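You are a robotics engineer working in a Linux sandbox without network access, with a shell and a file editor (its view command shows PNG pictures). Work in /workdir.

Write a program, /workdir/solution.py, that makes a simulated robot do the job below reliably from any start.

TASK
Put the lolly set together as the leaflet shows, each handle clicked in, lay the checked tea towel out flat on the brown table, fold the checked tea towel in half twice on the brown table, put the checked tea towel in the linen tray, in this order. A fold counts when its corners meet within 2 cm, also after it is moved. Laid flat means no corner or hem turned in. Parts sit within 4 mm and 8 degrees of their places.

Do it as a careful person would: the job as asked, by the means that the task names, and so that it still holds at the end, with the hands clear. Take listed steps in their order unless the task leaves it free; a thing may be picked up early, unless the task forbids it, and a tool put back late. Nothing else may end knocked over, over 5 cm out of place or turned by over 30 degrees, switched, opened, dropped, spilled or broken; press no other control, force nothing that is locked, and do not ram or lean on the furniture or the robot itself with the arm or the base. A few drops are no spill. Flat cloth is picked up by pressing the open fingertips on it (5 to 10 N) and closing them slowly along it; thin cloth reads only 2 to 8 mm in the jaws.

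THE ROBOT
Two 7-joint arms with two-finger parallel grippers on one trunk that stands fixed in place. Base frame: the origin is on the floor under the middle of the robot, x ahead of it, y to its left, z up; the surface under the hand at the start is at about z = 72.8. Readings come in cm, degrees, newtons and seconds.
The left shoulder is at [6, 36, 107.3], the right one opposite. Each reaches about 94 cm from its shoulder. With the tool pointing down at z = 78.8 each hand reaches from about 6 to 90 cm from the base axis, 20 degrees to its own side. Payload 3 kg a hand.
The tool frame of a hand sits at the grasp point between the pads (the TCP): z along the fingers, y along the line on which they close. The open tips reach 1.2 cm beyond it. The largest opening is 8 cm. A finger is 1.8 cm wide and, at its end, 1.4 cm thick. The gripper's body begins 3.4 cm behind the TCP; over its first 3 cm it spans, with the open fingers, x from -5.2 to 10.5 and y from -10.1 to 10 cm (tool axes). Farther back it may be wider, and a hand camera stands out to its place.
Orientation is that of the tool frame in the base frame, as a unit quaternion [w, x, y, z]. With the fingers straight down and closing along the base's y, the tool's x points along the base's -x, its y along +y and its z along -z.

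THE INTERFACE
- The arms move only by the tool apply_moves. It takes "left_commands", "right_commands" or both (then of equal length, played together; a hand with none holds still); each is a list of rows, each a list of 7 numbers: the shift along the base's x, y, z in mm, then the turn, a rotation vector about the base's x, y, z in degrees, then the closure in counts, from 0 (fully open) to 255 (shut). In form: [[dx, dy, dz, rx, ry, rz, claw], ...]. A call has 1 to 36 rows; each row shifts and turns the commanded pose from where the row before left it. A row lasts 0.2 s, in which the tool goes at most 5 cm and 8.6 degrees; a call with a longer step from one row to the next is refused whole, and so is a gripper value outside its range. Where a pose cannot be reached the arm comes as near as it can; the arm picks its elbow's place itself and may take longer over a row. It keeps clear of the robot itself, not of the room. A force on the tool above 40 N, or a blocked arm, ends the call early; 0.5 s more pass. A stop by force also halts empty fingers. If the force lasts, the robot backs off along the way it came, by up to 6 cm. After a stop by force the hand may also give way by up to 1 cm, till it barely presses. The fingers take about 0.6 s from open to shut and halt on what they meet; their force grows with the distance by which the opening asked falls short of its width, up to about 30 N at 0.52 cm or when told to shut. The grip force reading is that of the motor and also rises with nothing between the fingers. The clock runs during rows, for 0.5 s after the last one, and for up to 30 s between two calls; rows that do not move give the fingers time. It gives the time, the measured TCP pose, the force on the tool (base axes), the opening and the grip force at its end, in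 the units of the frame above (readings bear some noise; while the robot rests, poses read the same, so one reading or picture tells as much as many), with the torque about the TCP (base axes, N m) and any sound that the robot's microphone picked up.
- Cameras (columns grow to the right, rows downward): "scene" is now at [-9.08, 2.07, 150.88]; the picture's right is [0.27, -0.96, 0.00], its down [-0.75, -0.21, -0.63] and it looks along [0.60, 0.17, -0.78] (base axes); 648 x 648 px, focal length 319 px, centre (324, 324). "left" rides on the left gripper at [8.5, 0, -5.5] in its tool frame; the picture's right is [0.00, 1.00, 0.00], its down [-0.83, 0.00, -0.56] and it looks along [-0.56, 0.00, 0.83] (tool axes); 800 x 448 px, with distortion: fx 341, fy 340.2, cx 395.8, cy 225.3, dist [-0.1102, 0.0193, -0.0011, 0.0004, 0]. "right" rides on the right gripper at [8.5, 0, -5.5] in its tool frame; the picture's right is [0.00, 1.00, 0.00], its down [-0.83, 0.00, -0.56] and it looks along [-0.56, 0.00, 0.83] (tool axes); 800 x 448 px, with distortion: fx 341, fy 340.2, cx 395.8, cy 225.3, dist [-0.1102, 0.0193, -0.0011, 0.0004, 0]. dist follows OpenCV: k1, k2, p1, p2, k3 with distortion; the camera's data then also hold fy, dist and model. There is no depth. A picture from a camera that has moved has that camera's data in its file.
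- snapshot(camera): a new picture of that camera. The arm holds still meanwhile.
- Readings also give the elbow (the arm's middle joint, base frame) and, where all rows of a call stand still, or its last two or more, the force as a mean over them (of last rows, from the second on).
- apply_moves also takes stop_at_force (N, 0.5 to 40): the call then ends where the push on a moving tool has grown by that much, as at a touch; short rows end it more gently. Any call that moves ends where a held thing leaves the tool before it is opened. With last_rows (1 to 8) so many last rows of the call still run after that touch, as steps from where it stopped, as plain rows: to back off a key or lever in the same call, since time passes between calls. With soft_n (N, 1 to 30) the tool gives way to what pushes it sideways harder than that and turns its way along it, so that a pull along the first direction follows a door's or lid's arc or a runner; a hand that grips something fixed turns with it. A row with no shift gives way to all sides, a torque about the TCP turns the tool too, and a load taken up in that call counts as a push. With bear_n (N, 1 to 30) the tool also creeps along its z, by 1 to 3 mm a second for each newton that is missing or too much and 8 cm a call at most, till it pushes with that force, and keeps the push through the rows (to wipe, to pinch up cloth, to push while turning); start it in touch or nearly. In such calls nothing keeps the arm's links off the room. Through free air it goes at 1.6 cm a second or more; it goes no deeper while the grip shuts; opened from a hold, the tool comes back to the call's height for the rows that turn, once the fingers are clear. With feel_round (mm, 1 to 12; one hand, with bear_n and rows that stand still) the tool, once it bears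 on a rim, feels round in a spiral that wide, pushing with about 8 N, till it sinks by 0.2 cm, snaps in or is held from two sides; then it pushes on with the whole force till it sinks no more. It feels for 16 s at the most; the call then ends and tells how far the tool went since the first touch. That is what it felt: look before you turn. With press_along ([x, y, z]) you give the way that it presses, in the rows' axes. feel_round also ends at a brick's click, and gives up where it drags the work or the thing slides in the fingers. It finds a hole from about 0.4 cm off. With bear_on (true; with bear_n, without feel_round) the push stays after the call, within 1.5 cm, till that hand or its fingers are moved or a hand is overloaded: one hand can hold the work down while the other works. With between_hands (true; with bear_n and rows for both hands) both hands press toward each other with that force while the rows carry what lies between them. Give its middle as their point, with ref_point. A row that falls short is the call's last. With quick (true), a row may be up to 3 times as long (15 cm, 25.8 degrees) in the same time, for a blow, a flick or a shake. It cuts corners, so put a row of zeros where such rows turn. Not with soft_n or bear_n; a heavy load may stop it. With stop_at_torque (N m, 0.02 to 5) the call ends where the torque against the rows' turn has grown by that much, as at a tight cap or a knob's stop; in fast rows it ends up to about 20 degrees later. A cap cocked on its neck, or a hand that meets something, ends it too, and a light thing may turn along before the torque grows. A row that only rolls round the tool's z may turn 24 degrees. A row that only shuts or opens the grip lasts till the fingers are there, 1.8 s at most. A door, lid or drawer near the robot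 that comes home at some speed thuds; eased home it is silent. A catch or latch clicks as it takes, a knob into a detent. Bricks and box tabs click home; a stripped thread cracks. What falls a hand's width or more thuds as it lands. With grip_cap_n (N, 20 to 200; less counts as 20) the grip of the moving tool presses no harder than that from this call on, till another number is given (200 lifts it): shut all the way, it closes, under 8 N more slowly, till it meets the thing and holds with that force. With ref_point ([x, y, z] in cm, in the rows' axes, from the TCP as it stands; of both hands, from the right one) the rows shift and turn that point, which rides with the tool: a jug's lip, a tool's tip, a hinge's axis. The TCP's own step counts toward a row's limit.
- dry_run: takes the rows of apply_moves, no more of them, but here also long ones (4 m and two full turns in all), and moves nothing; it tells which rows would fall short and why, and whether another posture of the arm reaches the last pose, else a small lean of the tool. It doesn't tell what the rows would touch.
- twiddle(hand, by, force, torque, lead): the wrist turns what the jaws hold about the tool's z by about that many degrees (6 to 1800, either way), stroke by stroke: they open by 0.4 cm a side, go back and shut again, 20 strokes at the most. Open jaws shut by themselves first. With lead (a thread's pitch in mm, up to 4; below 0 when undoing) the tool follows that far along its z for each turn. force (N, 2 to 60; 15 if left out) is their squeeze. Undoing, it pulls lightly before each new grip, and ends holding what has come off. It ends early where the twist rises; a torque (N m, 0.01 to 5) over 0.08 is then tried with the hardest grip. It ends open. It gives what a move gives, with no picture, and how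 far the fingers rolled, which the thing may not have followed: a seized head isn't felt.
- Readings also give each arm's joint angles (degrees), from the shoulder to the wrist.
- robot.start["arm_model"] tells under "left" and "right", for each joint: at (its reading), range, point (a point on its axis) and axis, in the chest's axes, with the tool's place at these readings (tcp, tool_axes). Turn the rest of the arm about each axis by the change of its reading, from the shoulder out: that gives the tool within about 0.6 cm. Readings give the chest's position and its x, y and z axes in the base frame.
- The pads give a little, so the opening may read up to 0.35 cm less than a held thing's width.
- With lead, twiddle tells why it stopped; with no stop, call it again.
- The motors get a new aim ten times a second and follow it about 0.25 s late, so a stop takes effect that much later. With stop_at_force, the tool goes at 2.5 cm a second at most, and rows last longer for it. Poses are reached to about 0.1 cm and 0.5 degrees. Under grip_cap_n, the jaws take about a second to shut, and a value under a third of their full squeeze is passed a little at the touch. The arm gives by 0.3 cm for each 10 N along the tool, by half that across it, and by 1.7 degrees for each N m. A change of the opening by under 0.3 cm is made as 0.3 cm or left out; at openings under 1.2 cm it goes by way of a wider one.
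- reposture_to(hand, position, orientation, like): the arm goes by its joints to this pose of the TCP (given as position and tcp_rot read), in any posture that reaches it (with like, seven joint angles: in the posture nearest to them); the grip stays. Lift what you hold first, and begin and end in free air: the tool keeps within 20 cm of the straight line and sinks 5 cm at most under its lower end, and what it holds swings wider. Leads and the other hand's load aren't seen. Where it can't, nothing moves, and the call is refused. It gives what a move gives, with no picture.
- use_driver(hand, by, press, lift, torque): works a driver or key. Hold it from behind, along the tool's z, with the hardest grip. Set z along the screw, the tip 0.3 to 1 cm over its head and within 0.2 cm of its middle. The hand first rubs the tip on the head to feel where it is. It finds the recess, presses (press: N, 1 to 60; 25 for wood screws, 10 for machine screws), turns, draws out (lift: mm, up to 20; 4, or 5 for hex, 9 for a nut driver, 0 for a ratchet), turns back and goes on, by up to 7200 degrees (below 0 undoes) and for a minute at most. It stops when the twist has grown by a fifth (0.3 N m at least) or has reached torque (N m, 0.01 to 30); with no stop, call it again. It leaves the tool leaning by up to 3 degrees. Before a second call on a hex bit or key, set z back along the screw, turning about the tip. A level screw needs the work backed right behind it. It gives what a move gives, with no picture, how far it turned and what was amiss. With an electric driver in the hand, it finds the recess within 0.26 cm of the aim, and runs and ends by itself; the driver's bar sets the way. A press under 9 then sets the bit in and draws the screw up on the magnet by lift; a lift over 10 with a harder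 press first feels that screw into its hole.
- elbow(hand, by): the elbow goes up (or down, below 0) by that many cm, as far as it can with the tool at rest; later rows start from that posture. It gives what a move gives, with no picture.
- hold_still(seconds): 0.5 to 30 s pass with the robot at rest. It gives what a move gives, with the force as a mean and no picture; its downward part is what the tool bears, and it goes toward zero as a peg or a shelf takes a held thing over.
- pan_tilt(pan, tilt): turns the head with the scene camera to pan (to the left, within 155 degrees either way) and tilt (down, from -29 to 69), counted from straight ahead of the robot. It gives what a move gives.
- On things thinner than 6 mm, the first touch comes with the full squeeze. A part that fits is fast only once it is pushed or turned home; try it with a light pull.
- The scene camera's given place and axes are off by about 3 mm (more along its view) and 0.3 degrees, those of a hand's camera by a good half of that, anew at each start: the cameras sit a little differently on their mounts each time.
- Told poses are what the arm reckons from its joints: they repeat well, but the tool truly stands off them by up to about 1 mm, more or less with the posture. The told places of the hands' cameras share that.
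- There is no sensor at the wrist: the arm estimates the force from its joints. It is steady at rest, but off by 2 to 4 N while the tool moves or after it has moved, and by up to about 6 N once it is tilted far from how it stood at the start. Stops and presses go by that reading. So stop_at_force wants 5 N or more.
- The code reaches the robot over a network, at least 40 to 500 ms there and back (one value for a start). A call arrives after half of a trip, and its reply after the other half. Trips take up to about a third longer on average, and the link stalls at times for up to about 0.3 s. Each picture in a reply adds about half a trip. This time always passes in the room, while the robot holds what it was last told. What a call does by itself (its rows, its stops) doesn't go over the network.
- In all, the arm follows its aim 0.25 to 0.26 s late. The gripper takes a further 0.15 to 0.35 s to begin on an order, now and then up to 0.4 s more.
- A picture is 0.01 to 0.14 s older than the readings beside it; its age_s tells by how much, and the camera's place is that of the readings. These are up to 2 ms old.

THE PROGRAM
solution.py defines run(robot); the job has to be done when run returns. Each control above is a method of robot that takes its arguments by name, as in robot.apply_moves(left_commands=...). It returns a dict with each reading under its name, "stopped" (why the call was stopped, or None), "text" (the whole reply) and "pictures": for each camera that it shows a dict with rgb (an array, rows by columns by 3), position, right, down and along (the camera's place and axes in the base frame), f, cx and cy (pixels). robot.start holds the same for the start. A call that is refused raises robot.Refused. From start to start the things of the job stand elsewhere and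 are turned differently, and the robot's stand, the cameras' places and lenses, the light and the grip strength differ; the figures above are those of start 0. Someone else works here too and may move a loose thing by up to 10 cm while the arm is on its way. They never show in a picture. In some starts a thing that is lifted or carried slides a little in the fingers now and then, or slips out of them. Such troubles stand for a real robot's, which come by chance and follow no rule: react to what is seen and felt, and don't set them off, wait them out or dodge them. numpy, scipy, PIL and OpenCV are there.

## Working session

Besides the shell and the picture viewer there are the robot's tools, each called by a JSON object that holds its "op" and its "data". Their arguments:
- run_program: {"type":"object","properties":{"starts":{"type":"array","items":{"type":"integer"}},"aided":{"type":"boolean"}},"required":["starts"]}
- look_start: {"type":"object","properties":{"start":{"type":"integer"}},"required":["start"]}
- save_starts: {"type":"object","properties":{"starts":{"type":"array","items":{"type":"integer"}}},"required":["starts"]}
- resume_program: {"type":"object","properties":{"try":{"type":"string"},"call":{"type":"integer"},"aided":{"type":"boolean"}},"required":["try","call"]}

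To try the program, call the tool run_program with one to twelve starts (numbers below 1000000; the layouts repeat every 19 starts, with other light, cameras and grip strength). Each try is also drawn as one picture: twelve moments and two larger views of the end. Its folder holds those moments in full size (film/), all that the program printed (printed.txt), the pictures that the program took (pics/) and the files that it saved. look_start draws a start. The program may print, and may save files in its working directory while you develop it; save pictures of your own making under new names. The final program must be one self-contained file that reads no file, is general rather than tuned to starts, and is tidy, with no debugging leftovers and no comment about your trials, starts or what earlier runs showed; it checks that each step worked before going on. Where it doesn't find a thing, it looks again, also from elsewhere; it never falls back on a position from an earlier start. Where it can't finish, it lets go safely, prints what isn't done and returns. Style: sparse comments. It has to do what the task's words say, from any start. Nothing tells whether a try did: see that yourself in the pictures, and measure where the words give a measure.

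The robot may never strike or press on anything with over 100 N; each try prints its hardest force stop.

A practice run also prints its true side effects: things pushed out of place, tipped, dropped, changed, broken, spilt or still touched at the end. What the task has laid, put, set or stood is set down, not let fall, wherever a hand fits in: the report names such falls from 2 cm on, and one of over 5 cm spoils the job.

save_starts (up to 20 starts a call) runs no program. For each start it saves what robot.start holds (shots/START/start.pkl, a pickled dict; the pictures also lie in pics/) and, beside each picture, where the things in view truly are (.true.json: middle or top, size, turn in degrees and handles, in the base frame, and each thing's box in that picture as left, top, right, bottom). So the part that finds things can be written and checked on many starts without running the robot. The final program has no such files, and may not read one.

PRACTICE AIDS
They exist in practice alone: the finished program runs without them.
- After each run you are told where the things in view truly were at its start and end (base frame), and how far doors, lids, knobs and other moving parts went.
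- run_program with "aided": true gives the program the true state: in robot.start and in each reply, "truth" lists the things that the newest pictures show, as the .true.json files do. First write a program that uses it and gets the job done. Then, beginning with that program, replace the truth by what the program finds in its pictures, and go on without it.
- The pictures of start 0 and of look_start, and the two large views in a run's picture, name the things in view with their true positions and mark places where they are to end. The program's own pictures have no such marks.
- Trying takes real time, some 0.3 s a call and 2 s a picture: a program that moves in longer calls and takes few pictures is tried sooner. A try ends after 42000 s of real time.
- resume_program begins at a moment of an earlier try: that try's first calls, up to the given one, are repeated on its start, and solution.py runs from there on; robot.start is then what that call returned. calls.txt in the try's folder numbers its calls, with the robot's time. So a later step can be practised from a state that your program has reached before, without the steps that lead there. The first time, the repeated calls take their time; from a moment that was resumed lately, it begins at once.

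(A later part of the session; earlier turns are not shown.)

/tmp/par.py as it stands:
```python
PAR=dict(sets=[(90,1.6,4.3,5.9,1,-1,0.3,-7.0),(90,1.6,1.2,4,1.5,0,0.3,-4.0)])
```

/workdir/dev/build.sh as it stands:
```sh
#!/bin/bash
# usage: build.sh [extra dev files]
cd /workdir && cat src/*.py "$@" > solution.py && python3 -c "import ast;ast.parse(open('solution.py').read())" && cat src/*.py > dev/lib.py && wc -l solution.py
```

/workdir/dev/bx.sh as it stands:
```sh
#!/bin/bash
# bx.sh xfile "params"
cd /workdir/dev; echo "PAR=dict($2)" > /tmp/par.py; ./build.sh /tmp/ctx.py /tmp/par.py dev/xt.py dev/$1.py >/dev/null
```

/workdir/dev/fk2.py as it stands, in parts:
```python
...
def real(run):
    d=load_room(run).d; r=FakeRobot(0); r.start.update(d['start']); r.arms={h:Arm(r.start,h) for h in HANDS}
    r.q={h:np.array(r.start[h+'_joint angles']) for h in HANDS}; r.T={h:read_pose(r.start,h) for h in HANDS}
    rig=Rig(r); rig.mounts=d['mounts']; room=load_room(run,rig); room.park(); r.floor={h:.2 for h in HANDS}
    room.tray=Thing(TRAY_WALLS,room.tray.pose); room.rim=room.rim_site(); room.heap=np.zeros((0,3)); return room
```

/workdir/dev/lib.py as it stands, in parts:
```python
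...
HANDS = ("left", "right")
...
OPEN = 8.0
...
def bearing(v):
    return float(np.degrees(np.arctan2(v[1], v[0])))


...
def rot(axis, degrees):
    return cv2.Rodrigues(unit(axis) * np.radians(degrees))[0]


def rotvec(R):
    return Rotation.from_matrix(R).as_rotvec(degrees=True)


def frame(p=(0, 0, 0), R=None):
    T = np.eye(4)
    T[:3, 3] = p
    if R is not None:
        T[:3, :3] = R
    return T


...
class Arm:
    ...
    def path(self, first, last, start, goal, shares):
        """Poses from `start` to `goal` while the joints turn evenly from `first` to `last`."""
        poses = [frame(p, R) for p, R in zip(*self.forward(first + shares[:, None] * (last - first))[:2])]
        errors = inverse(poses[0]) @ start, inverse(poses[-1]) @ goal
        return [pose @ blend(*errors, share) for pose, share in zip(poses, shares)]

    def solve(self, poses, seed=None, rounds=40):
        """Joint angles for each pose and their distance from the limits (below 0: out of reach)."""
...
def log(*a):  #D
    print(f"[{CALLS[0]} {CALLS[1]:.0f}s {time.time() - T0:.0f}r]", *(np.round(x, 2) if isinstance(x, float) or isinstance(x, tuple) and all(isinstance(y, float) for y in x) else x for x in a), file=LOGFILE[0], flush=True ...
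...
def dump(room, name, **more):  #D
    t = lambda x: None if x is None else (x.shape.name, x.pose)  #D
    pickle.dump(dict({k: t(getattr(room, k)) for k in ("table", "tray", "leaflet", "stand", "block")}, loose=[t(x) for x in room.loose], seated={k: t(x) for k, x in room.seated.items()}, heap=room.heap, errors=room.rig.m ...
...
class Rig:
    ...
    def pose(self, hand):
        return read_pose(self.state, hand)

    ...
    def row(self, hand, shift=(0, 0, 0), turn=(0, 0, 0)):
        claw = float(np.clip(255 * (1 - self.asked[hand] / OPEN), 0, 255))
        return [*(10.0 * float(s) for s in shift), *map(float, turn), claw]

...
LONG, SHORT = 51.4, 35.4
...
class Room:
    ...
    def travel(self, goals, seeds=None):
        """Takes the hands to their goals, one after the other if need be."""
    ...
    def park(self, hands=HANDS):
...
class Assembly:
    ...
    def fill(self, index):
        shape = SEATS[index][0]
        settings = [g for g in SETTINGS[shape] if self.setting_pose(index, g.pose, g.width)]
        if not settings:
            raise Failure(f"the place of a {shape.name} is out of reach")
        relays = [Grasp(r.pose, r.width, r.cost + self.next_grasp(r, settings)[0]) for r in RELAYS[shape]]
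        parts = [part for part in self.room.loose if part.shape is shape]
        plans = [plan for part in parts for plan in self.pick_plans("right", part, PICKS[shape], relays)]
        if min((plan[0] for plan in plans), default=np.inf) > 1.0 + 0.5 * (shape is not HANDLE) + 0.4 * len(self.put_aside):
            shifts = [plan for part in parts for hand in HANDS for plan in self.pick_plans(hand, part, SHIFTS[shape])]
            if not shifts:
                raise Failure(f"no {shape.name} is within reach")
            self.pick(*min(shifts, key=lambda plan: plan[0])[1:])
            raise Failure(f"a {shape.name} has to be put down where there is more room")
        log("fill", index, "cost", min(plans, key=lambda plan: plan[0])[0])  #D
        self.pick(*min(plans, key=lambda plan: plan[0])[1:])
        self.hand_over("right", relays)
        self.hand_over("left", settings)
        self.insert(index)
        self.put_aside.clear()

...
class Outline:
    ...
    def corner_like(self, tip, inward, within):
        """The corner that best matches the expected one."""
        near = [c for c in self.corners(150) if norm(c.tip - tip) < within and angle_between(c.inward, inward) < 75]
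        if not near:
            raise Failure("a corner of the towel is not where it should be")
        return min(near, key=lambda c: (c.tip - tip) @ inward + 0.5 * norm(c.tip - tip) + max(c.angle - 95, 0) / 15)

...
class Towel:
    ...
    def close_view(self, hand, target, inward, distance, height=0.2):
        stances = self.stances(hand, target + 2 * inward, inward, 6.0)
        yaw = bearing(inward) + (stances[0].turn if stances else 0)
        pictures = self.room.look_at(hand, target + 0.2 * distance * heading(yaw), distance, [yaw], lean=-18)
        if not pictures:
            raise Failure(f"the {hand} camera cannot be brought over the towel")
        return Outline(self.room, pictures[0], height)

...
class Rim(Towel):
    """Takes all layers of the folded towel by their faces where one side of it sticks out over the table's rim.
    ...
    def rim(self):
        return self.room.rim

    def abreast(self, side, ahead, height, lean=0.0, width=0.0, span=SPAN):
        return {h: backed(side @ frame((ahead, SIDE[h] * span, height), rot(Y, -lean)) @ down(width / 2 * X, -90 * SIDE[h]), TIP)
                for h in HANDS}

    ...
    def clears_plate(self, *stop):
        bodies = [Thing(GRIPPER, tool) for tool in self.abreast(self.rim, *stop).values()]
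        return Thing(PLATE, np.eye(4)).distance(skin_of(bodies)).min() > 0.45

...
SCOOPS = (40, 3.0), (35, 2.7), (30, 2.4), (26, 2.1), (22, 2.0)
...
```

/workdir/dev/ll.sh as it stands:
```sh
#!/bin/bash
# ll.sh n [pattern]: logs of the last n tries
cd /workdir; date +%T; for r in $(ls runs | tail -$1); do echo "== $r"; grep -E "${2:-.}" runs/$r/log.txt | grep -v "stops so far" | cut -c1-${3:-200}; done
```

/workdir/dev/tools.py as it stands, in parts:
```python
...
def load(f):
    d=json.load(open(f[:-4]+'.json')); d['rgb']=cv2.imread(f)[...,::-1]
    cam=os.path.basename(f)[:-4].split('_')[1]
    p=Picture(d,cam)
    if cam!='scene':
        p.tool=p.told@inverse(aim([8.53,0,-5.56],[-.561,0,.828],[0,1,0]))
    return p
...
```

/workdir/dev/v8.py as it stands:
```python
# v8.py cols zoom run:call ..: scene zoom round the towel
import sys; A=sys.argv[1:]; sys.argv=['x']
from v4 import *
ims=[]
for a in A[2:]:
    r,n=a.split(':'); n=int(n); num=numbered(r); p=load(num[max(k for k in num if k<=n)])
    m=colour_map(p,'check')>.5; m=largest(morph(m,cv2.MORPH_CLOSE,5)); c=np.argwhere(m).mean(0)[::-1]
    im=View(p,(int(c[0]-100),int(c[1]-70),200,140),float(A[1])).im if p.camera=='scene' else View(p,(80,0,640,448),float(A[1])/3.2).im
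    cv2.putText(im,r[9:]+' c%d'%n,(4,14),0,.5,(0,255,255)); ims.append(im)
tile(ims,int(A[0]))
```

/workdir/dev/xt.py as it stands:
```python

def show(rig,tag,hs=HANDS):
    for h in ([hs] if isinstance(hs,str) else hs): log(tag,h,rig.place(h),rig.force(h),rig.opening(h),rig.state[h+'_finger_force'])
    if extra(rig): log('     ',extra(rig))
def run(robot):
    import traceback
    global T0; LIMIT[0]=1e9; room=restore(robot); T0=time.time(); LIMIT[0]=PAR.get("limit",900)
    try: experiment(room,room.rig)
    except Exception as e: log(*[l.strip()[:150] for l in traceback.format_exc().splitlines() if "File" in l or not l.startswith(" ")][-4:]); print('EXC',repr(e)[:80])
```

View /workdir/dev/a.png

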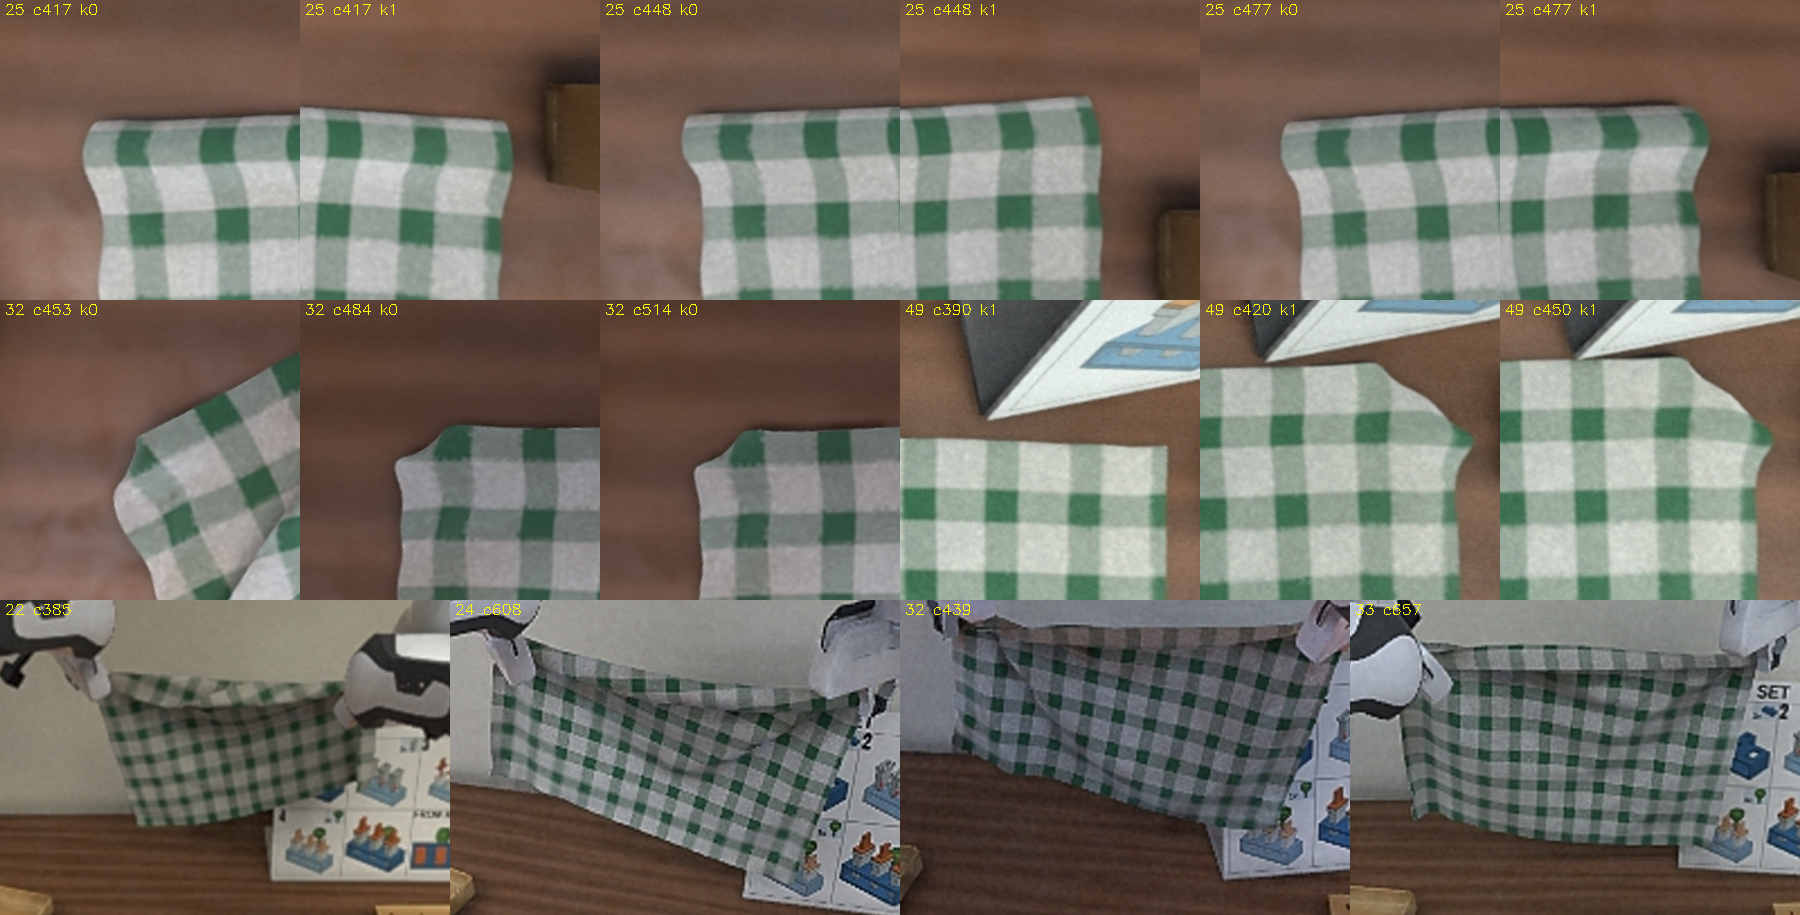

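```bash
cd /workdir && cat > dev/lr.sh <<'EOF'
#!/bin/bash
# lr.sh run from to [width]
awk -v a=$2 -v b=$3 '/^\[/{n=substr($1,2)+0} n>=a&&n<=b' /workdir/runs/$1/log.txt | grep -E "^\[|out of reach|joint angles" | grep -vE "clock:|  high " | sed -E 's/ [0-9]+s [0-9]+r//; s/approached as far as the arm can//; s/\(1 is at the shoulder\)//' | cut -c1-${4:-180}
EOF
chmod +x dev/lr.sh; dev/lr.sh 111_start24 474 489; echo; dev/lr.sh 111_start34 575 600; echo; for s in 22 24 31 33 34; do grep -E -B4 "FOLD1" runs/111_start$s/log.txt | grep -vE "fold options|travel" | sed -E 's/ [0-9]+s [0-9]+r//' | cut -c1-170;  grep -E " place " runs/111_start$s/log.txt; done
```

```text
[474] measured -14.8,7.5 20.0,0.4 15.7,-24.8 -19.9,-17.6 sides [35.51 25.58 36.27 25.61] lacks [-0.26 -0.49  0.63  0.14] | 15.8,-24.1,0.1 -19.1,-17.3,0.1 -19.6,-17.6,0.6 15.2,-24.4
[474] FOLD1 15.8,-24.1,0.1 -19.1,-17.3,0.1 -19.6,-17.6,0.6 15.2,-24.4,0.3 03:0.7(-0.5,-0.3,0.2) 12:0.7(-0.4,-0.3,0.5) [5.96, 6.03]
[477] below [-12.08   8.37 -17.92 -16.41] | 17.3,-24.5,0.1 -17.3,-16.2,0.1 -17.7,-16.5,0.6 16.8,-24.8,0.3 03:0.7(-0.5,-0.3,0.2) 12:0.7(-0.5,-0.3,0.5) [0.0, 0.0]
[485] at rim 12.5,-25.0,0.1 -23.0,-25.0,-0.7 -23.7,-25.3,0.0 12.0,-25.4,0.3 03:0.7(-0.5,-0.4,0.2) 12:1.0(-0.6,-0.3,0.7) [0.0, 0.0]
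left_joint angles: [29.4, 20.6, 8.3, 147.2, -141.0, 30.9, 74.4]
right_joint angles: [-60.8, -56.3, 124.9, 173.0, -5.7, -32.5, 5.8]
right hand out of reach, : row 3 (row 3: the arm would meet the robot's body; short by 0.5 cm and 0.0 degrees)
[489] TROUBLE a hand did not get to its goal 11.0,-24.7,0.1 -24.6,-26.3,-0.7 -25.2,-26.7,0.0 10.5,-25.2,0.3 0.51 tcp

[576] berth 0.94 [30. 30.] 0
[577] FOLD2 -29.3,-15.0,-1.0 -28.1,-15.6,0.7 -28.5,-14.9,0.6 -29.5,-14.7,-0.8 max 2.3 [0.0, 0.0]
[580] wall [ 0.  11.2  3.2] 0.6 31.2
[581] slid [-0.7 -0.2  1.3] 0.6 None
[587] tray shares [0.92 0.92]
[587] tray [67.25 18.81 73.94] 77.49 [(None, -12.0)]
[592] under 35 29 -29.3,-15.0,-1.0 -28.1,-15.6,0.7 -28.5,-14.9,0.6 -29.5,-14.7,-0.8 max 2.3 [8.0, 7.98]
[596] shut -28.8,-14.5,3.0 -28.2,-15.3,2.4 -28.3,-14.6,2.5 -28.9,-14.3,3.3 max 1.5 [0.46, 0.48]
left_joint angles: [-18.0, 1.1, 53.8, 144.0, -52.2, 14.2, -18.8]
right_joint angles: [28.3, -18.5, -1.3, 162.3, -54.3, 22.8, -1.8]
[599] TROUBLE a hand did not get to its goal -14.1,-16.2,22.9 -13.5,-17.0,22.2 -13.6,-16.3,22.3 -14.1,-15.9,23.1 0.08 tcp [-10.3   5.9  20.4] [-12.6 -15.1  20.6]

[430] place [ 5.15 -4.22] -51
[438] pinch left right w [5.9 5.9] touch [0.17 0.17] lean [(0, 0), (24, 0)] [0.27, 0.24]
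[441] up 1 -1.7,30.6,3.9 -28.3,7.9,4.7 -30.6,8.3,6.2 -2.6,29.8,3.6 03:1.2(-0.9,-0.8,-0.3) 12:2.8(-2.3,0.4,1.5) [0.27, 0.24]
[452] measured 19.9,4.2 -5.6,-19.9 -23.4,-1.0 2.8,23.7 sides [35.14 25.97 36.   26.02] lacks [-0.71 -0.25 -0.13  0.76] | 3.8,22.9,0.0 -22.2,-1.1,0.0 -23.1,-1.5,1.3 1.9,22
[452] FOLD1 3.8,22.9,0.0 -22.2,-1.1,0.0 -23.1,-1.5,1.3 1.9,22.9,0.5 03:2.0(-1.9,0.1,0.5) 12:1.7(-0.9,-0.5,1.3) [6.05, 5.98]
[430 1070s 2290r] place [ 5.15 -4.22] -51
[452] place [2.52 1.57] 78
[460] pinch left right w [5.9 5.9] touch [0.22 0.18] lean [(0, 0), (0, 0)] [0.22, 0.22]
[463] up 1 13.5,-32.0,3.5 -20.9,-24.5,3.5 -21.5,-25.3,3.4 13.1,-33.0,3.8 03:1.0(-0.4,-0.9,0.3) 12:1.0(-0.6,-0.8,-0.1) [0.22, 0.22]
[474] measured -14.8,7.5 20.0,0.4 15.7,-24.8 -19.9,-17.6 sides [35.51 25.58 36.27 25.61] lacks [-0.26 -0.49  0.63  0.14] | 15.8,-24.1,0.1 -19.1,-17.3,0.1 -19.6,-17.6,0.6 
[474] FOLD1 15.8,-24.1,0.1 -19.1,-17.3,0.1 -19.6,-17.6,0.6 15.2,-24.4,0.3 03:0.7(-0.5,-0.3,0.2) 12:0.7(-0.4,-0.3,0.5) [5.96, 6.03]
[452 1048s 1874r] place [2.52 1.57] 78
[652 1625s 4193r] place [2.52 1.57] 78
[470] place [5.1  8.91] 75
[478] pinch left right w [5.9 5.9] touch [0.28 0.16] lean [(12, 0), (0, 0)] [0.29, 0.29]
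[481] up 1 -20.6,-16.4,3.7 13.1,-27.0,3.5 14.4,-24.7,3.7 -20.1,-16.3,3.5 03:0.5(0.5,0.1,-0.1) 12:2.7(1.4,2.3,0.1) [0.29, 0.29]
[492] measured -11.8,15.1 23.0,5.8 16.4,-18.6 -18.5,-9.8 sides [36.   25.34 36.02 25.72] lacks [-0.23 -0.89  0.36  0.08] | -18.4,-9.6,0.7 16.0,-18.6,0.3 16.9,-17.8,0.0 -1
[492] FOLD1 -18.4,-9.6,0.7 16.0,-18.6,0.3 16.9,-17.8,0.0 -17.9,-9.5,0.3 03:0.6(0.5,0.1,-0.3) 12:1.2(0.9,0.8,-0.3) [6.0, 6.02]
[470 1073s 2112r] place [5.1  8.91] 75
[561] place [ 7.93 10.89] 60
[569] pinch left right w [5.9 5.9] touch [0.2  0.17] lean [(12, 0), (0, 0)] [0.31, 0.23]
[572] up 1 7.5,-24.8,3.8 -22.9,-7.4,3.9 -24.6,-6.9,6.2 6.1,-24.0,3.5 03:1.7(-1.4,0.8,-0.3) 12:2.9(-1.6,0.5,2.3) [0.25, 0.23]
[583] measured -6.9,22.7 24.4,4.2 12.2,-17.9 -19.6,0.5 sides [36.33 25.26 36.7  25.61] lacks [ 0.48 -0.44  0.59  0.85] | 12.8,-17.2,0.4 -18.4,-0.2,0.2 -19.0,2.2,0.5 10.5,
[583] FOLD1 12.8,-17.2,0.4 -18.4,-0.2,0.2 -19.0,2.2,0.5 10.5,-17.2,0.3 03:2.3(-2.3,0.1,-0.1) 12:2.5(-0.7,2.4,0.3) [6.03, 5.98]
[561 1292s 2770r] place [ 7.93 10.89] 60
[503] place [2.95 7.96] 69
[511] pinch left right w [5.9 5.9] touch [0.18 0.18] lean [(0, 0), (0, 0)] [0.25, 0.25]
[514] up 1 7.8,-28.4,3.8 -24.8,-15.1,3.4 -25.3,-14.5,3.5 8.1,-27.3,3.4 03:1.2(0.3,1.1,-0.4) 12:0.8(-0.5,0.6,0.1) [0.25, 0.25]
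[525] measured -13.2,15.9 20.0,3.3 11.3,-20.3 -22.3,-7.8 sides [35.52 25.11 35.81 25.37] lacks [-0.69 -0.85  0.4   0.62] | 11.4,-19.9,0.2 -21.9,-7.8,0.2 -22.1,-7.1,0.1 11
[525] FOLD1 11.4,-19.9,0.2 -21.9,-7.8,0.2 -22.1,-7.1,0.1 11.5,-19.4,0.1 03:0.5(0.0,0.5,-0.1) 12:0.8(-0.3,0.8,-0.1) [6.03, 6.0]
[503 1270s 2380r] place [2.95 7.96] 69
```

```bash
cd /workdir/dev && sed -n '/def towel_site/,/def free_spots/p' ../src/18_room.py | head -48; cat > m30.py <<'EOF'
from fk2 import *
import pickle
rims={}
for r in sorted(glob.glob('/workdir/runs/1[01][16]_start*'))+sorted(glob.glob('/workdir/runs/099_start*')):
    if not glob.glob(r+'/room*.pkl'): continue
    try: room=real(os.path.basename(r))
    except Exception as e: continue
    R=Rim(room); out=[]
    for lean,dip in SCOOPS:
        t=R.abreast(room.rim,-0.45,-dip,lean,OPEN,15.5); s=[room.rig.arms[h].solve(t[h]) for h in HANDS]
        out.append('%s%.0f/%.0f'%('*' if R.clears_plate(-0.45,-dip,lean,OPEN,15.5) else '',s[0][1][0],s[1][1][0]))
    rims[os.path.basename(r)]=[round(float(v),1) for v in (*room.rim[:3,3],bearing(room.rim[:3,0]))]
    print(os.path.basename(r),rims[os.path.basename(r)],*out)
pickle.dump(rims,open('rims.pkl','wb'))
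EOF
python3 m30.py
```

```text
    def towel_site(self, but=()):
        """The best place for the open towel, its long side across."""
        sites = np.array([frame((x, y, 0), rot(Z, turn)) for turn, x, y in
                          itertools.product(range(-9, 10, 3), np.arange(19, 27, 0.5), range(-8, 22))])
        corners = np.array([apply(site, CORNERS) for site in sites])
        points = apply(inverse(self.table.pose), np.vstack([t.skin for t in self.things() if t not in but]))
        points = points[points[:, 2] < 2]
        free = np.array([(np.abs(apply(inverse(site), points)) - CORNERS[0])[:, :2].max(1).min() for site in sites])
        reach = np.max([self.rig.arms[h].span(apply(self.table.pose, corners[:, k])) for k, h in enumerate(HANDS)], 0)
        lacks = np.maximum([5 - free, 4.5 - corners[..., 0].min(1), (reach - 82) / 2], 0)
        k = np.argmin((lacks ** 2).sum(0) + 0.1 * reach)
        return self.table.pose @ sites[k]

    def rim_site(self, but=()):
        """The place on the table's rim, in front of the robot, behind which there is room for the towel folded once."""
        front = apply(inverse(self.table.pose), 15 * X)[1]
        sites = [self.table.pose @ frame((-1.2, front + left, 0)) for left in range(16)]
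        points = skin_of(t for t in self.things() if t not in but)
        lacks = [max(4.5 - Thing(LANE, site).distance(points).min(), 0) for site in sites]
        cramps = [max(29 - self.elbow_room(site), 0) for site in sites]
        return sites[np.argmin(np.square(lacks) + np.square(cramps) + np.arange(16))]

    def elbow_room(self, site):
        return min(self.rig.arms[h].span(apply(site, [-3, 10.5 * SIDE[h], 0])) for h in HANDS)

    def calibrate_cameras(self):
        pictures = {h: [] for h in HANDS}
        for width in (5.0, 1.5):
            self.rig.grip(HANDS, width)
            for hand in HANDS:
                pictures[hand].append(self.rig.look(hand))
        for hand in HANDS:
            error, share = calibrate_mount(pictures[hand])
            log("mount", error[:3, 3], share)  #D
            if share > 0.4:
                self.rig.mount_errors[hand] = error

    def find_furniture(self):
        for pan, tilt in ((0, 45), (15, 40), (-15, 50)):
            self.rig.turn_head(pan, tilt)
            picture = self.rig.look("scene")
            self.table = self.table or find_table(picture, self.z)
            if self.table:
                self.tray = self.tray or find_tray(picture, self.table)
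                self.leaflet = self.leaflet or find_leaflet(picture, self.table)
                self.heap = find_heap(picture, self.table)
            if self.tray and self.leaflet:
                return
101_start3 [35.9, 3.9, 72.3, 10.5] *18/19 *20/-21 *21/-10 *23/1 *24/7
106_start1 [39.9, -3.9, 73.1, -9.0] *20/22 *23/24 *28/26 *6/28 *11/4
106_start17 [35.8, 18.2, 73.0, 8.2] *-83/46 *-72/47 *-59/19 *-47/22 *-33/26
106_start18 [39.4, -4.5, 73.2, -10.5] *19/21 *22/23 *0/25 *6/-2 *12/3
106_start19 [32.2, 5.0, 72.3, 9.7] *13/24 *15/25 *16/-9 *18/0 *20/5
106_start2 [35.5, 0.5, 73.2, 1.5] *22/24 *24/26 *26/28 *27/29 *29/5
106_start28 [26.1, -0.1, 72.4, -0.8] 14/14 15/15 17/16 18/18 *20/19
106_start29 [36.1, 15.0, 73.1, 12.8] *-55/36 *-57/7 *-55/12 *-48/17 *14/21
106_start30 [33.0, 4.3, 72.5, 13.5] 14/17 *15/-25 *17/-13 *18/-3 *19/5
106_start35 [41.5, 2.2, 73.6, -15.0] *-44/28 *-28/29 *-11/30 *2/31 *9/32
106_start4 [33.5, -3.9, 72.2, -12.0] *18/15 *20/17 *23/18 *27/19 *5/21
106_start7 [40.9, -4.4, 73.0, -9.7] *19/23 *23/25 *28/27 *35/0 *13/4
106_start8 [33.5, -0.2, 72.2, -0.8] *22/21 *23/23 *26/25 *27/26 *29/1
111_start17 [38.0, 3.3, 73.0, 8.2] *21/20 *23/-17 *24/-6 *26/3 *28/9
111_start22 [41.9, 4.6, 74.0, 9.7] *23/-21 *25/-9 *27/2 *29/9 *30/15
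111_start24 [33.5, -3.7, 72.1, -11.2] *19/16 *20/17 *-14/19 *-4/20 *4/22
111_start25 [32.3, 4.9, 72.2, 12.8] 13/20 *14/21 *16/24 *17/28 *19/34
111_start31 [43.3, -5.6, 72.2, -11.2] *18/26 *23/27 *3/29 *9/0 *15/5
111_start32 [39.5, 2.6, 73.2, 6.0] *24/21 *26/23 *28/-4 *29/4 *5/10
111_start33 [40.8, -5.1, 73.3, -11.2] *19/22 *23/24 *29/26 *8/0 *14/4
111_start34 [31.5, -4.2, 74.0, -14.3] 19/11 *20/12 *23/13 *28/14 *34/16
111_start38 [32.1, 10.5, 73.8, 11.2] *6/33 *8/35 *10/36 *-35/38 *-31/38
111_start47 [41.1, 5.7, 73.5, -0.8] *13/34 *-32/36 *-19/7 *-7/12 *3/16
111_start48 [37.9, 15.8, 73.9, 13.5] *-58/3 *-58/8 *11/14 *13/19 *15/24
111_start49 [34.7, 10.3, 73.5, 12.0] *10/30 *12/33 *14/38 *16/10 *18/15
099_start0 [35.9, 4.2, 72.9, 11.2] *17/19 *19/21 *20/-8 *22/2 *23/8
099_start10 [36.7, 14.1, 73.0, 15.0] *10/31 *12/4 *14/10 *16/15 *-23/20
099_start11 [33.5, 4.2, 73.8, 12.8] *13/19 *14/21 *16/24 *17/29 *19/7
099_start12 [43.2, -6.0, 73.1, -12.0] *19/25 *23/27 *4/29 *10/30 *16/6
099_start13 [40.0, 2.6, 73.1, 6.0] *24/21 *26/23 *28/-3 *30/4 *6/10
099_start14 [40.3, -5.0, 72.7, -11.2] *-24/22 *-13/24 *0/26 *6/27 *12/3
099_start15 [39.8, -5.6, 72.8, -12.8] *18/20 *21/22 *1/24 *7/26 *13/3
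099_start16 [37.8, -5.8, 72.2, -14.3] *-28/18 *-17/20 *-4/21 *4/23 *10/24
099_start3 [35.9, 3.9, 72.3, 10.5] *18/19 *20/-21 *21/-10 *23/1 *24/7
099_start5 [29.6, -2.9, 72.8, -11.2] 21/12 21/13 23/14 *25/16 *1/17
099_start6 [32.6, 5.5, 73.5, 11.2] *12/23 *13/25 *15/28 *16/32 *18/35
099_start9 [25.6, -0.1, 72.2, -0.8] 14/13 15/15 17/16 18/17 20/19
```

```bash
cd /workdir/dev && python3 - <<'EOF'
import pickle
R=pickle.load(open('rims.pkl','rb'))
open('y6.py','w').write('RIMS='+repr(R)+'''
def dry(rig, tools):
    rows={}
    for h in HANDS:
        way=[rig.pose(h)]+[t[h] for t in tools]
        rows[h+"_commands"]=[rig.row(h,b[:3,3]-a[:3,3],rotvec(b[:3,:3]@a[:3,:3].T)) for a,b in zip(way,way[1:])]
    return rig.robot.dry_run(**rows)
def experiment(room,rig):
    import re
    R=Rim(room); first=True
    for name,(x,y,z,yaw) in RIMS.items():
        room.rim=frame((x,y,z),rot(Z,yaw)); room.park()
        try: room.travel(R.abreast(room.rim,12,25,10))
        except Failure as e: log(name,e); continue
        out=[]
        for lean,dip in SCOOPS:
            if not R.clears_plate(-0.45,-dip,lean,OPEN,15.5) and lean>22: out.append("-"); continue
            last = next((angle for angle in (lean, lean - 6) if R.clears_plate(-0.3, 0.4, angle)), 15)
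            stops=(10,22,lean,OPEN),(4,8,lean,OPEN),(-0.45,3,lean,OPEN,15.5),(-0.45,-dip,lean,OPEN,15.5),(-0.45,-dip,lean,OPEN),(-0.3,.4,lean,OPEN),(-0.3,.4,last,0),(5,6,max(last,25)),(14,21,max(last,25)),(10,SHORT),(-4,SHORT),(-4,SHORT-7),(27.5,15.3,20),(20.5,15,25),(14.5,10.5,25),(9,4.5,25),(7,1.6,25),(3.5,1.6,25,4),(4.5,12,10,4)
            r=dry(rig,[R.abreast(room.rim,*s) for s in stops])
            pickle.dump((name,lean,{k:v for k,v in r.items() if k!="pictures"}),open("dry.pkl","ab"))
''')
EOF
./bx.sh y6 "limit=1500"
```

```text
(no output)
```

{"op": "resume_program", "data": {"try": "103_start3", "call": 460, "aided": true}}

```text
start 3: the program ran to its end; ended at 1425 s after 248 calls; force stops 0; side effects: none; picture: runs/112_start3/film.png
truly, at the start (base frame, cm): lolly stand middle [63.0, -27.6, 74.4], turned -85.0 degrees; filling funnel middle [51.0, -14.8, 75.0], turned -75.0 degrees; lolly mould middle [49.4, -27.3, 75.9], turned -84.0 degrees; lolly mould middle [51.5, -33.3, 75.9], turned -75.0 degrees; lolly mould middle [51.5, -40.9, 75.9], turned -77.0 degrees; lolly handle middle [61.5, -1.7, 73.9], turned 158.0 degrees; lolly handle middle [60.4, -46.4, 73.9], turned 132.0 degrees; lolly handle middle [71.0, -12.3, 73.9], turned -178.0 degrees; checked tea towel middle [54.2, 15.1, 74.5], its own corners [[47.0, 10.7, 73.2], [54.8, 3.4, 72.3], [64.9, 24.6, 72.3], [46.8, 21.0, 74.9]], 21% lying open; brown table top [71.8, 11.7, 72.3], turned -79.0 degrees; tray top [53.4, 56.0, 72.9], turned -96.0 degrees; drying block middle [75.9, -26.7, 73.8], turned -79.0 degrees
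truly, at the end (base frame, cm): checked tea towel middle [60.1, 10.7, 72.4], its own corners [[74.9, 38.2, 72.3], [39.5, 34.0, 72.3], [46.1, -17.2, 72.3], [81.5, -11.9, 72.6]], 99% lying open; brown table top [71.8, 11.7, 72.3], turned -79.0 degrees; tray top [53.4, 56.0, 72.9], turned -96.0 degrees
```

```bash
cd /workdir/dev && ./ll.sh 1 . 200 | head; cat > m31.py <<'EOF'
import pickle,sys,glob
f=open(sorted(glob.glob('/workdir/runs/*/dry.pkl'))[-1],'rb'); D=[]
while True:
    try: D.append(pickle.load(f))
    except EOFError: break
if __name__=='__main__':
  print(len(D),D[0][2])
  for n,l,r in D:
    if n=='111_start24': print(l,r['text'][:500])
EOF
python3 m31.py
```

```text
23:19:05
== 112_start3
171 {'stopped': None, 'text': 'every row is in reach', 'every row is in reach': '', 'truth': [{'name': 'lolly stand', 'centre': [63.0, -35.7, 74.4], 'size': [16.4, 10.4, 4.2], 'yaw': -84.0, 'tilt': 0, 'foot_top_z': [72.3, 76.5]}, {'name': 'filling funnel', 'centre': [66.6, -35.3, 76.6], 'size': [4.4, 4.4, 5.4], 'yaw': 61.0, 'tilt': 0, 'foot_top_z': [73.9, 79.3]}, {'name': 'lolly mould', 'centre': [60.8, -30.3, 76.7], 'size': [2.7, 4.7, 7.2], 'yaw': 96.0, 'tilt': 0, 'foot_top_z': [73.1, 80.3]}, {'name': 'lolly mould', 'centre': [61.3, -35.8, 76.7], 'size': [2.7, 4.7, 7.2], 'yaw': -84.0, 'tilt': 0, 'foot_top_z': [73.1, 80.3]}, {'name': 'lolly mould', 'centre': [61.8, -41.4, 76.7], 'size': [2.7, 4.7, 7.2], 'yaw': -84.0, 'tilt': 0, 'foot_top_z': [73.1, 80.3]}, {'name': 'lolly handle', 'centre': [60.8, -30.3, 79.6], 'size': [2.7, 4.7, 8.6], 'yaw': 96.0, 'tilt': 0, 'foot_top_z': [75.3, 83.9]}, {'name': 'lolly handle', 'centre': [61.8, -41.4, 79.6], 'size': [2.7, 4.7, 8.6], 'yaw': 96.0, 'tilt': 0, 'foot_top_z': [75.3, 83.9]}, {'name': 'lolly handle', 'centre': [61.3, -35.8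, 79.6], 'size': [2.7, 4.7, 8.6], 'yaw': 96.0, 'tilt': 0, 'foot_top_z': [75.3, 83.9]}, {'name': 'checked tea towel', 'centre': [60.1, 10.7, 72.4], 'corners': [[74.9, 38.2, 72.3], [39.5, 34.0, 72.3], [46.1, -17.2, 72.3], [81.5, -11.9, 72.6]], 'top_z': 73.3, 'own_corners': [[74.9, 38.2, 72.3], [39.5, 34.0, 72.3], [46.1, -17.2, 72.3], [81.5, -11.9, 72.6]], 'lies_open': 0.99}, {'name': 'brown table', 'top': [71.8, 11.7, 72.3], 'size': [128.0, 70.0], 'yaw': -79.0}, {'name': 'tray', 'top': [53.4, 56.0, 72.9], 'size': [21.8, 29.8], 'yaw': -96.0}, {'name': 'drying block', 'centre': [75.9, -26.7, 73.8], 'size': [16.4, 5.2, 3.0], 'yaw': -79.0, 'tilt': 0, 'foot_top_z': [72.3, 75.3]}]}
40 every row is in reach
35 every row is in reach
30 every row is in reach
26 every row is in reach
22 every row is in reach
```

```bash
cd /workdir/dev && python3 -c "
from m31 import *
for n,l,r in D:
    if 'every row' not in r['text']: print(n,l,r['text'][:260].replace('\n',' | '))
"; grep -E "^\[48[0-9]|out of reach|position|tcp_rot|elbow" ../runs/111_start24/log.txt | tail -22 | cut -c1-170; sed -n 485,490p ../runs/111_start24/calls.txt
```

```text
106_start17 40 left hand would fall short: row 10, 11, 12, 13 (row 10: joint 5, 6 at its end (1 is at the shoulder); short by 8.7 cm and 23.0 degrees; another posture of the arm reaches the last pose)
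106_start17 35 left hand would fall short: row 17, 18 (row 17: joint 6 at its end (1 is at the shoulder); short by 3.3 cm and 0.0 degrees; another posture of the arm reaches the last pose)
106_start17 30 left hand would fall short: row 17, 18 (row 17: joint 6 at its end (1 is at the shoulder); short by 3.4 cm and 0.0 degrees; another posture of the arm reaches the last pose)
106_start29 35 left hand would fall short: row 19 (row 19: the arm can't take that pose from this posture; short by 3.1 cm and 5.0 degrees; another posture of the arm reaches the last pose)
[33 71s 94r]   elbow right [-3.69 22.22 10.48] [-1.1   3.66  0.32] [0.04 0.36]
[149 312s 401r]   elbow right [ 1.31 18.59  6.6 ] [0.15 4.71 0.4 ] [0.06 0.34]
[266 570s 718r]   elbow right [-1.75 10.49  3.55] [-0.73  3.95  0.58] [0.08 0.72]
[485 1154s 2117r] at rim 12.5,-25.0,0.1 -23.0,-25.0,-0.7 -23.7,-25.3,0.0 12.0,-25.4,0.3 03:0.7(-0.5,-0.4,0.2) 12:1.0(-0.6,-0.3,0.7) [0.0, 0.0]
[488 1164s 2124r] clock: 1163.5
left_position: [39.88, 10.85, 77.01]
left_tcp_rot: [0.263, 0.723, 0.601, 0.217]
left_elbow: [21.81, 25.78, 133.99]
right_position: [34.12, -19.58, 77.74]
right_tcp_rot: [0.216, -0.598, 0.725, -0.265]
right_elbow: [-2.17, -7.48, 120.88]
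right hand out of reach, approached as far as the arm can: row 3 (row 3: the arm would meet the robot's body; short by 0.5 cm and 0.0 degrees)
chest position: [0.01, -0.03, 107.3]
[489 1164s 2125r] TROUBLE a hand did not get to its goal 11.0,-24.7,0.1 -24.6,-26.3,-0.7 -25.2,-26.7,0.0 10.5,-25.2,0.3 0.51 tcp
[574 1416s 3531r]   elbow left [-5.06 -8.02  1.5 ] [-3.08 -4.63  0.52] [0.09 0.2 ]
485 1153.9 s snapshot
486 1156.2 s apply_moves
487 1162.2 s apply_moves
488 1163.5 s apply_moves
489 1163.8 s snapshot
490 1168.7 s apply_moves
```

```bash
cd /workdir && for f in $(grep -l "] under" runs/09[0-9]*/log.txt runs/1*/log.txt); do echo $(dirname $f | cut -c6-) $(grep -E "\] (at rim|under|shut|down|let go|FOLD2|inside)" $f | sed -E 's/^\[[^]]*\] //; s/ -?[0-9.]+,-?[0-9.]+,-?[0-9.]+//g; s/\([^)]*\)//g; s/ \[[^]]*\]$//' | tr '\n' ';' | cut -c1-330); done; dev/lr.sh 111_start22 455 492 200 | grep -v below
```

```text
099_start12 at rim 03:1.0 12:1.1;under 40 40 03:1.0 12:1.1;shut 03:1.2 12:1.1;down max 4.9;let go max 4.9;at rim max 1.7;FOLD2 max 1.7;under 40 40 max 1.7;
099_start13 at rim 03:1.9 12:3.7;under 40 40 03:1.9 12:3.7;shut 03:1.7 12:3.7;down max 5.9;let go max 5.9;at rim max 3.1;FOLD2 max 3.1;under 40 40 max 3.1;shut max 4.4;inside max 26.9;down max 20.1;let go max 20.1;
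099_start14 at rim 03:3.8 12:2.5;under 40 40 03:3.8 12:2.5;shut 03:3.5 12:2.5;down 23:4.2;let go 23:4.2;
099_start15 at rim 03:3.5 12:3.1;under 40 40 03:3.5 12:3.1;shut 03:5.0 12:3.4;
111_start22 at rim 03:2.0 12:1.7;under 40 40 03:2.0 12:1.7;shut 03:2.0 12:1.7;down max 5.6;let go max 5.6;
111_start31 at rim 03:0.5 12:1.2;under 40 40 03:0.5 12:1.2;shut 03:0.7 12:1.1;down max 4.9;let go max 4.9;at rim max 1.7;FOLD2 max 1.7;under 40 40 max 1.7;shut max 1.6;inside max 1.5;down max 1.5;let go max 1.5;
111_start34 at rim 03:0.5 12:1.2;under 35 29 03:0.5 12:1.2;shut 03:0.4 12:0.7;down max 5.0;let go max 5.0;at rim max 2.3;FOLD2 max 2.3;under 35 29 max 2.3;shut max 1.5;
[464] at rim 5.3,10.1,0.0 -29.3,3.6,-0.2 -30.7,3.7,0.7 3.7,11.1,0.5 03:2.0(-1.6,1.0,0.5) 12:1.7(-1.4,0.1,0.9) [0.0, 0.0]
[469] under 40 40 5.3,10.1,0.0 -29.3,3.6,-0.2 -30.7,3.7,0.7 3.7,11.1,0.5 03:2.0(-1.6,1.0,0.5) 12:1.7(-1.4,0.1,0.9) [7.99, 7.99]
[473] shut 4.9,9.9,0.0 -29.3,3.3,1.6 -30.3,3.4,3.0 3.3,10.9,0.5 03:2.0(-1.6,1.0,0.5) 12:1.7(-1.0,0.1,1.4) [0.31, 0.34]
[487] down -26.5,2.3,0.0 -23.3,4.5,2.9 -24.0,4.7,4.4 -25.5,4.4,0.3 max 5.6 [0.27, 0.27]
[489] let go -26.5,2.3,0.0 -23.3,4.5,2.9 -24.0,4.7,4.4 -25.5,4.4,0.3 max 5.6 [3.94, 3.94]
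[491] PACKET [19.74 18.88] 26.4 | -26.6,2.2,0.0 -24.8,4.6,0.2 -25.0,4.4,2.0 -25.5,4.5,0.0 max 3.3 [3.94, 3.94]
[492] TROUBLE the second fold is askew -25.7,2.4,0.0 -23.9,4.7,0.2 -24.1,4.5,2.0 -24.6,4.6,0.0 0.27 tcp
```

```bash
cd /workdir/dev && for a in "17 488 493" "22 320 327" "22 503 510" "22 525 532" "32 372 380" "34 391 399" "34 626 632" "34 648 654"; do set -- $a; echo "-- $1"; ./lr.sh 111_start$1 $2 $3 175 | grep -E "hang|flaps|TROUBLE|corner" | sed 's/a corner of the towel is not where it should be/NOCORNER/; s/camera cannot be brought over the towel/NOCAM/'; done; python3 v8.py 4 2.25 111_start17:493 111_start22:327 111_start22:510 111_start22:532 111_start32:380 111_start34:399 111_start34:632 111_start34:654
```

```text
-- 17
[488] hang 61.4 | -1.4,-22.0,41.0 -3.2,-28.0,45.0 0.3,-35.3,45.0 1.2,-19.1,68.7 0.1 tcp [  0.1 -22.   66.2]
[493] TROUBLE NOCORNER -1.2,20.6,12.2 -4.6,15.5,16.0 0.9,8.2,13.0 2.0,22.1,40.3 0.1 tcp [-0.  20.  37.5]
-- 22
[324] hang 61.3 | -3.6,10.3,33.8 -3.8,1.9,55.1 -2.9,-2.3,53.5 4.7,9.9,41.3 0.1 tcp [-0.1  2.1 67.1]
[327] TROUBLE the left NOCAM -2.2,-37.6,3.0 -6.3,-40.0,26.6 -0.5,-48.3,24.2 3.3,-32.2,8.1 0.09 tcp [  0.  -40.   37.2]
-- 22
[507] hang 61.4 | 3.9,-1.0,42.7 1.6,4.6,42.1 -0.6,3.7,42.5 4.9,3.7,42.1 0.1 tcp [ 0.  2. 67.]
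[510] TROUBLE the left NOCAM -0.3,-42.6,11.9 1.8,-39.9,11.5 -1.4,-40.0,12.3 5.6,-38.5,11.0 0.1 tcp [  0.1 -40.   37.4]
-- 22
[527] hang 61.4 | 6.5,-21.2,31.7 -4.3,-20.7,49.1 -4.3,-22.6,49.2 7.3,-23.6,32.6 0.1 tcp [  0.1 -21.9  66.7]
[531] corner right [ 9.12 21.24] 123 angle 112 off 7.4 | 4.0,21.1,0.7 -2.0,22.2,20.0 -3.6,19.7,18.7 6.7,18.5,1.5 0.1 tcp [-0.  20.  37.5]
[532] TROUBLE the right NOCAM 4.0,21.1,0.7 -2.0,22.2,20.0 -3.6,19.7,18.7 6.7,18.6,1.5 0.1 tcp [-0.  20.  37.5]
-- 32
[375] flaps -21 | -6.8,-23.2,0.0 13.2,-28.7,3.2 -15.3,7.7,0.0 11.5,21.7,8.8 0.52 tcp [11.5 21.5  7. ] [ 11.4 -29.5   7. ]
[380] TROUBLE NOCORNER -6.8,-23.2,0.0 14.2,-27.8,0.0 -15.3,7.7,0.0 11.5,21.7,8.8 0.54 tcp [11.5 21.5  7. ]
-- 34
[394] flaps 33 | -21.2,-11.4,0.0 7.0,-24.8,9.3 -3.9,1.1,0.1 7.0,28.1,9.2 0.46 tcp [ 7.  27.6  7. ] [  6.9 -23.6   6.8]
[399] TROUBLE NOCORNER -21.2,-11.4,0.0 7.0,-24.8,9.3 -3.9,1.1,0.1 5.6,30.6,2.3 0.48 tcp [  6.9 -23.6   6.9]
-- 34
[627] hang 61.4 | -4.3,15.2,46.2 -7.5,17.2,67.4 -6.9,17.2,63.2 -3.9,15.2,48.2 0.09 tcp [-0.  18.  66.7]
[632] TROUBLE NOCORNER -3.1,-26.1,15.9 -6.7,-22.5,40.0 -4.9,-25.4,33.9 -1.8,-26.8,18.0 0.08 tcp [ -0.  -23.9  37.4]
-- 34
[649] hang 61.4 | 2.5,20.0,67.5 -0.3,14.7,68.0 -0.7,17.1,71.0 2.6,18.2,69.3 0.08 tcp [ 0.1 18.  66.6]
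[654] TROUBLE NOCORNER 2.6,-21.8,36.1 0.6,-26.1,40.2 1.1,-22.3,41.6 3.4,-22.5,38.2 0.09 tcp [ -0.1 -24.   37.4]
```

View /workdir/dev/a.png

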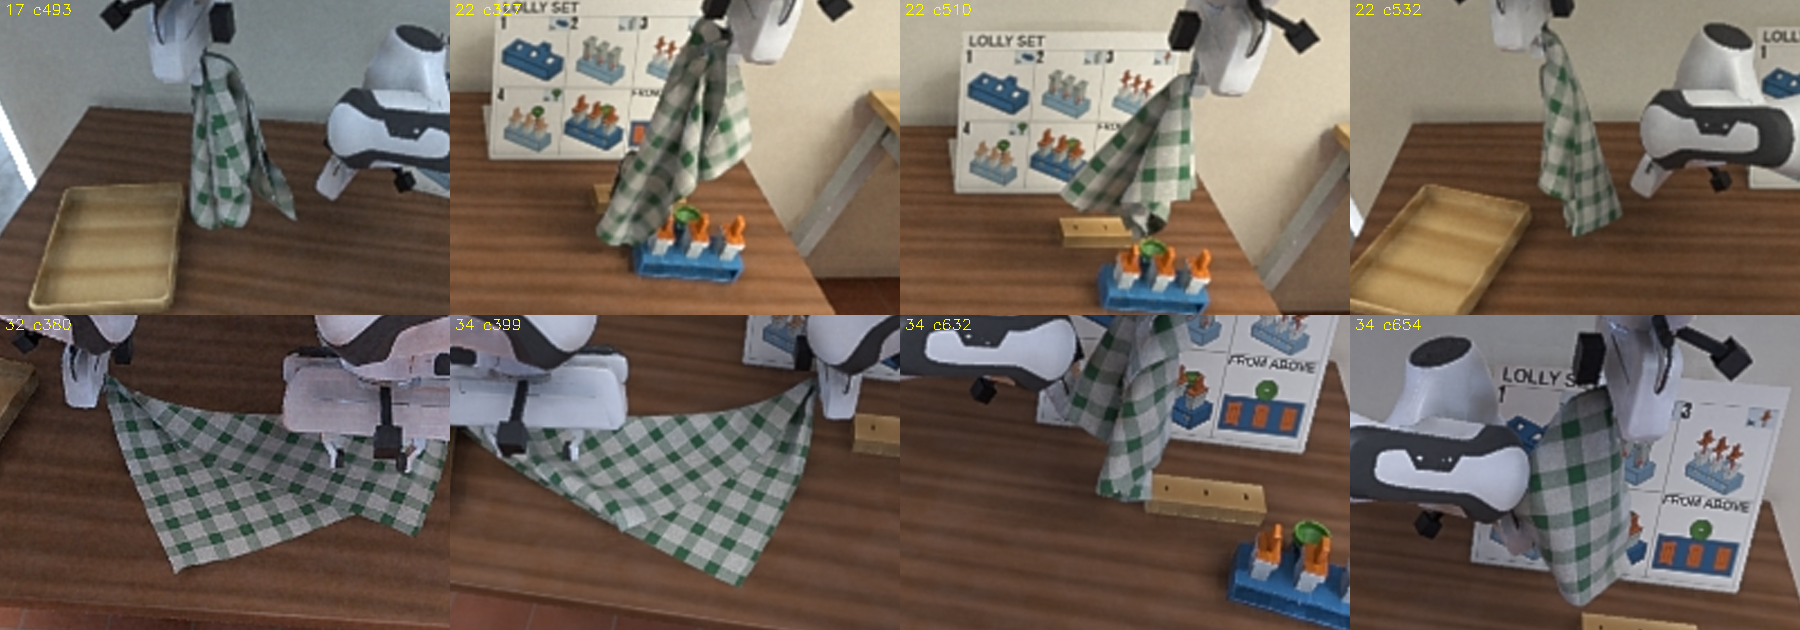

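```bash
cd /workdir && for s in 38 47 48; do echo "-- $s"; grep -E "TROUBLE|fill|put down|ASSEMBLED|straight" runs/111_start$s/log.txt | sed '/ASSEMBLED/q' | sed -E 's/ [0-9]+s [0-9]+r//; s/TROUBLE //; s/has to be put down where there is more room/SHIFT/; s/\] \[.*//' | cut -c1-75 | head -44 | tr '\n' ';'; echo; done
```

```text
-- 38
[35] fill 0 cost 0.45;[70] fill 1 cost 0.45;[106] fill 2 cost 0.84;[142] fill 3 cost 0.01;[178] a handle is not where it was;[202] no handle is within reach;[226] no handle is within reach;[250] no handle is within reach;[275] no handle is within reach;[302] a handle is not where it was;[326] no handle is within reach;[350] no handle is within reach;[377] a handle is not where it was;[403] a handle is not where it was;[427] no handle is within reach;[454] a handle is not where it was;[478] no handle is within reach;[502] no handle is within reach;[527] no handle is within reach;[551] no handle is within reach;[576] no handle is within reach;[600] no handle is within reach;[627] a handle is not where it was;[653] a handle is not where it was;[680] a handle is not where it was;[706] a handle is not where it was;[730] no handle is within reach;[748] a handle is not where it was;
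-- 47
[23] fill 0 cost 0.45;[59] fill 1 cost 0.45;[96] fill 2 cost 0.45;[133] fill 3 cost 0.0;[168] fill 4 cost 0.1;[201] a handle did not click in;[208]   put down right [ 50.71 -30.07  77.36;[220] fill 4 cost 0.0;[232] the handle is not to be seen in the right hand;[237]   put down right [ 49.03 -32.68  75.66;[248] fill 4 cost 0.0;[259] the handle is not to be seen in the right hand;[264]   put down right [ 70.51 -17.52  75.59;[275] fill 4 cost 0.0;[287] the handle is not to be seen in the right hand;[293]   put down right [ 48.03 -60.82  75.73;[304] fill 4 cost 0.0;[311] the right hand did not get hold of a handle;[323] fill 4 cost 0.0;[325] a handle is not where it was;[337] fill 4 cost 0.25;[372] fill 5 cost 0.3;[374] a handle is not where it was;[386] fill 5 cost 0.3;[393] the right hand did not get hold of a handle;[405] fill 5 cost 0.4;[412] the right hand did not get hold of a handle;[424] fill 5 cost 0.4;[426] a handle is not where it was;[438] fill 5 cost 0.7;[440] a handle is not where it was;[452] fill 5 cost 0.7;[459] the right hand did not get hold of a handle;[471] fill 5 cost 0.15;[473] a handle is not where it was;[485] fill 5 cost 0.4;[487] a handle is not where it was;[500] fill 5 cost 0.55;[502] a handle is not where it was;[514] fill 5 cost 0.7;[521] the right hand did not get hold of a handle;[533] fill 5 cost 0.3;[535] a handle is not where it was;[547] fill 5 cost 0.4;
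-- 48
[24] fill 0 cost 0.45;[41] a move was stopped: stopped in row 10 (left hand): the held thing left;[54] fill 0 cost 0.4;[91] fill 1 cost 0.45;[127] fill 2 cost 0.45;[144] a move was stopped: stopped in row 17 (left hand): the held thing lef;[164] a mould SHIFT;[169]   put down left [ 54.66 -18.47  75.4 ;[180] fill 2 cost 0.4;[216] fill 3 cost 0.0;[251] fill 4 cost 0.2;[293] a handle SHIFT;[298]   put down left [ 54.59 -14.22  76.56;[310] fill 5 cost 0.0;[345] fill 6 cost 0.84;[371] a move was stopped: stopped in row 6 (right hand): the held thing lef;[384] fill 6 cost 0.1;[402] a move was stopped: stopped in row 10 (left hand): the held thing lef;[415] fill 6 cost 0.84;[461] ASSEMBLED;
```

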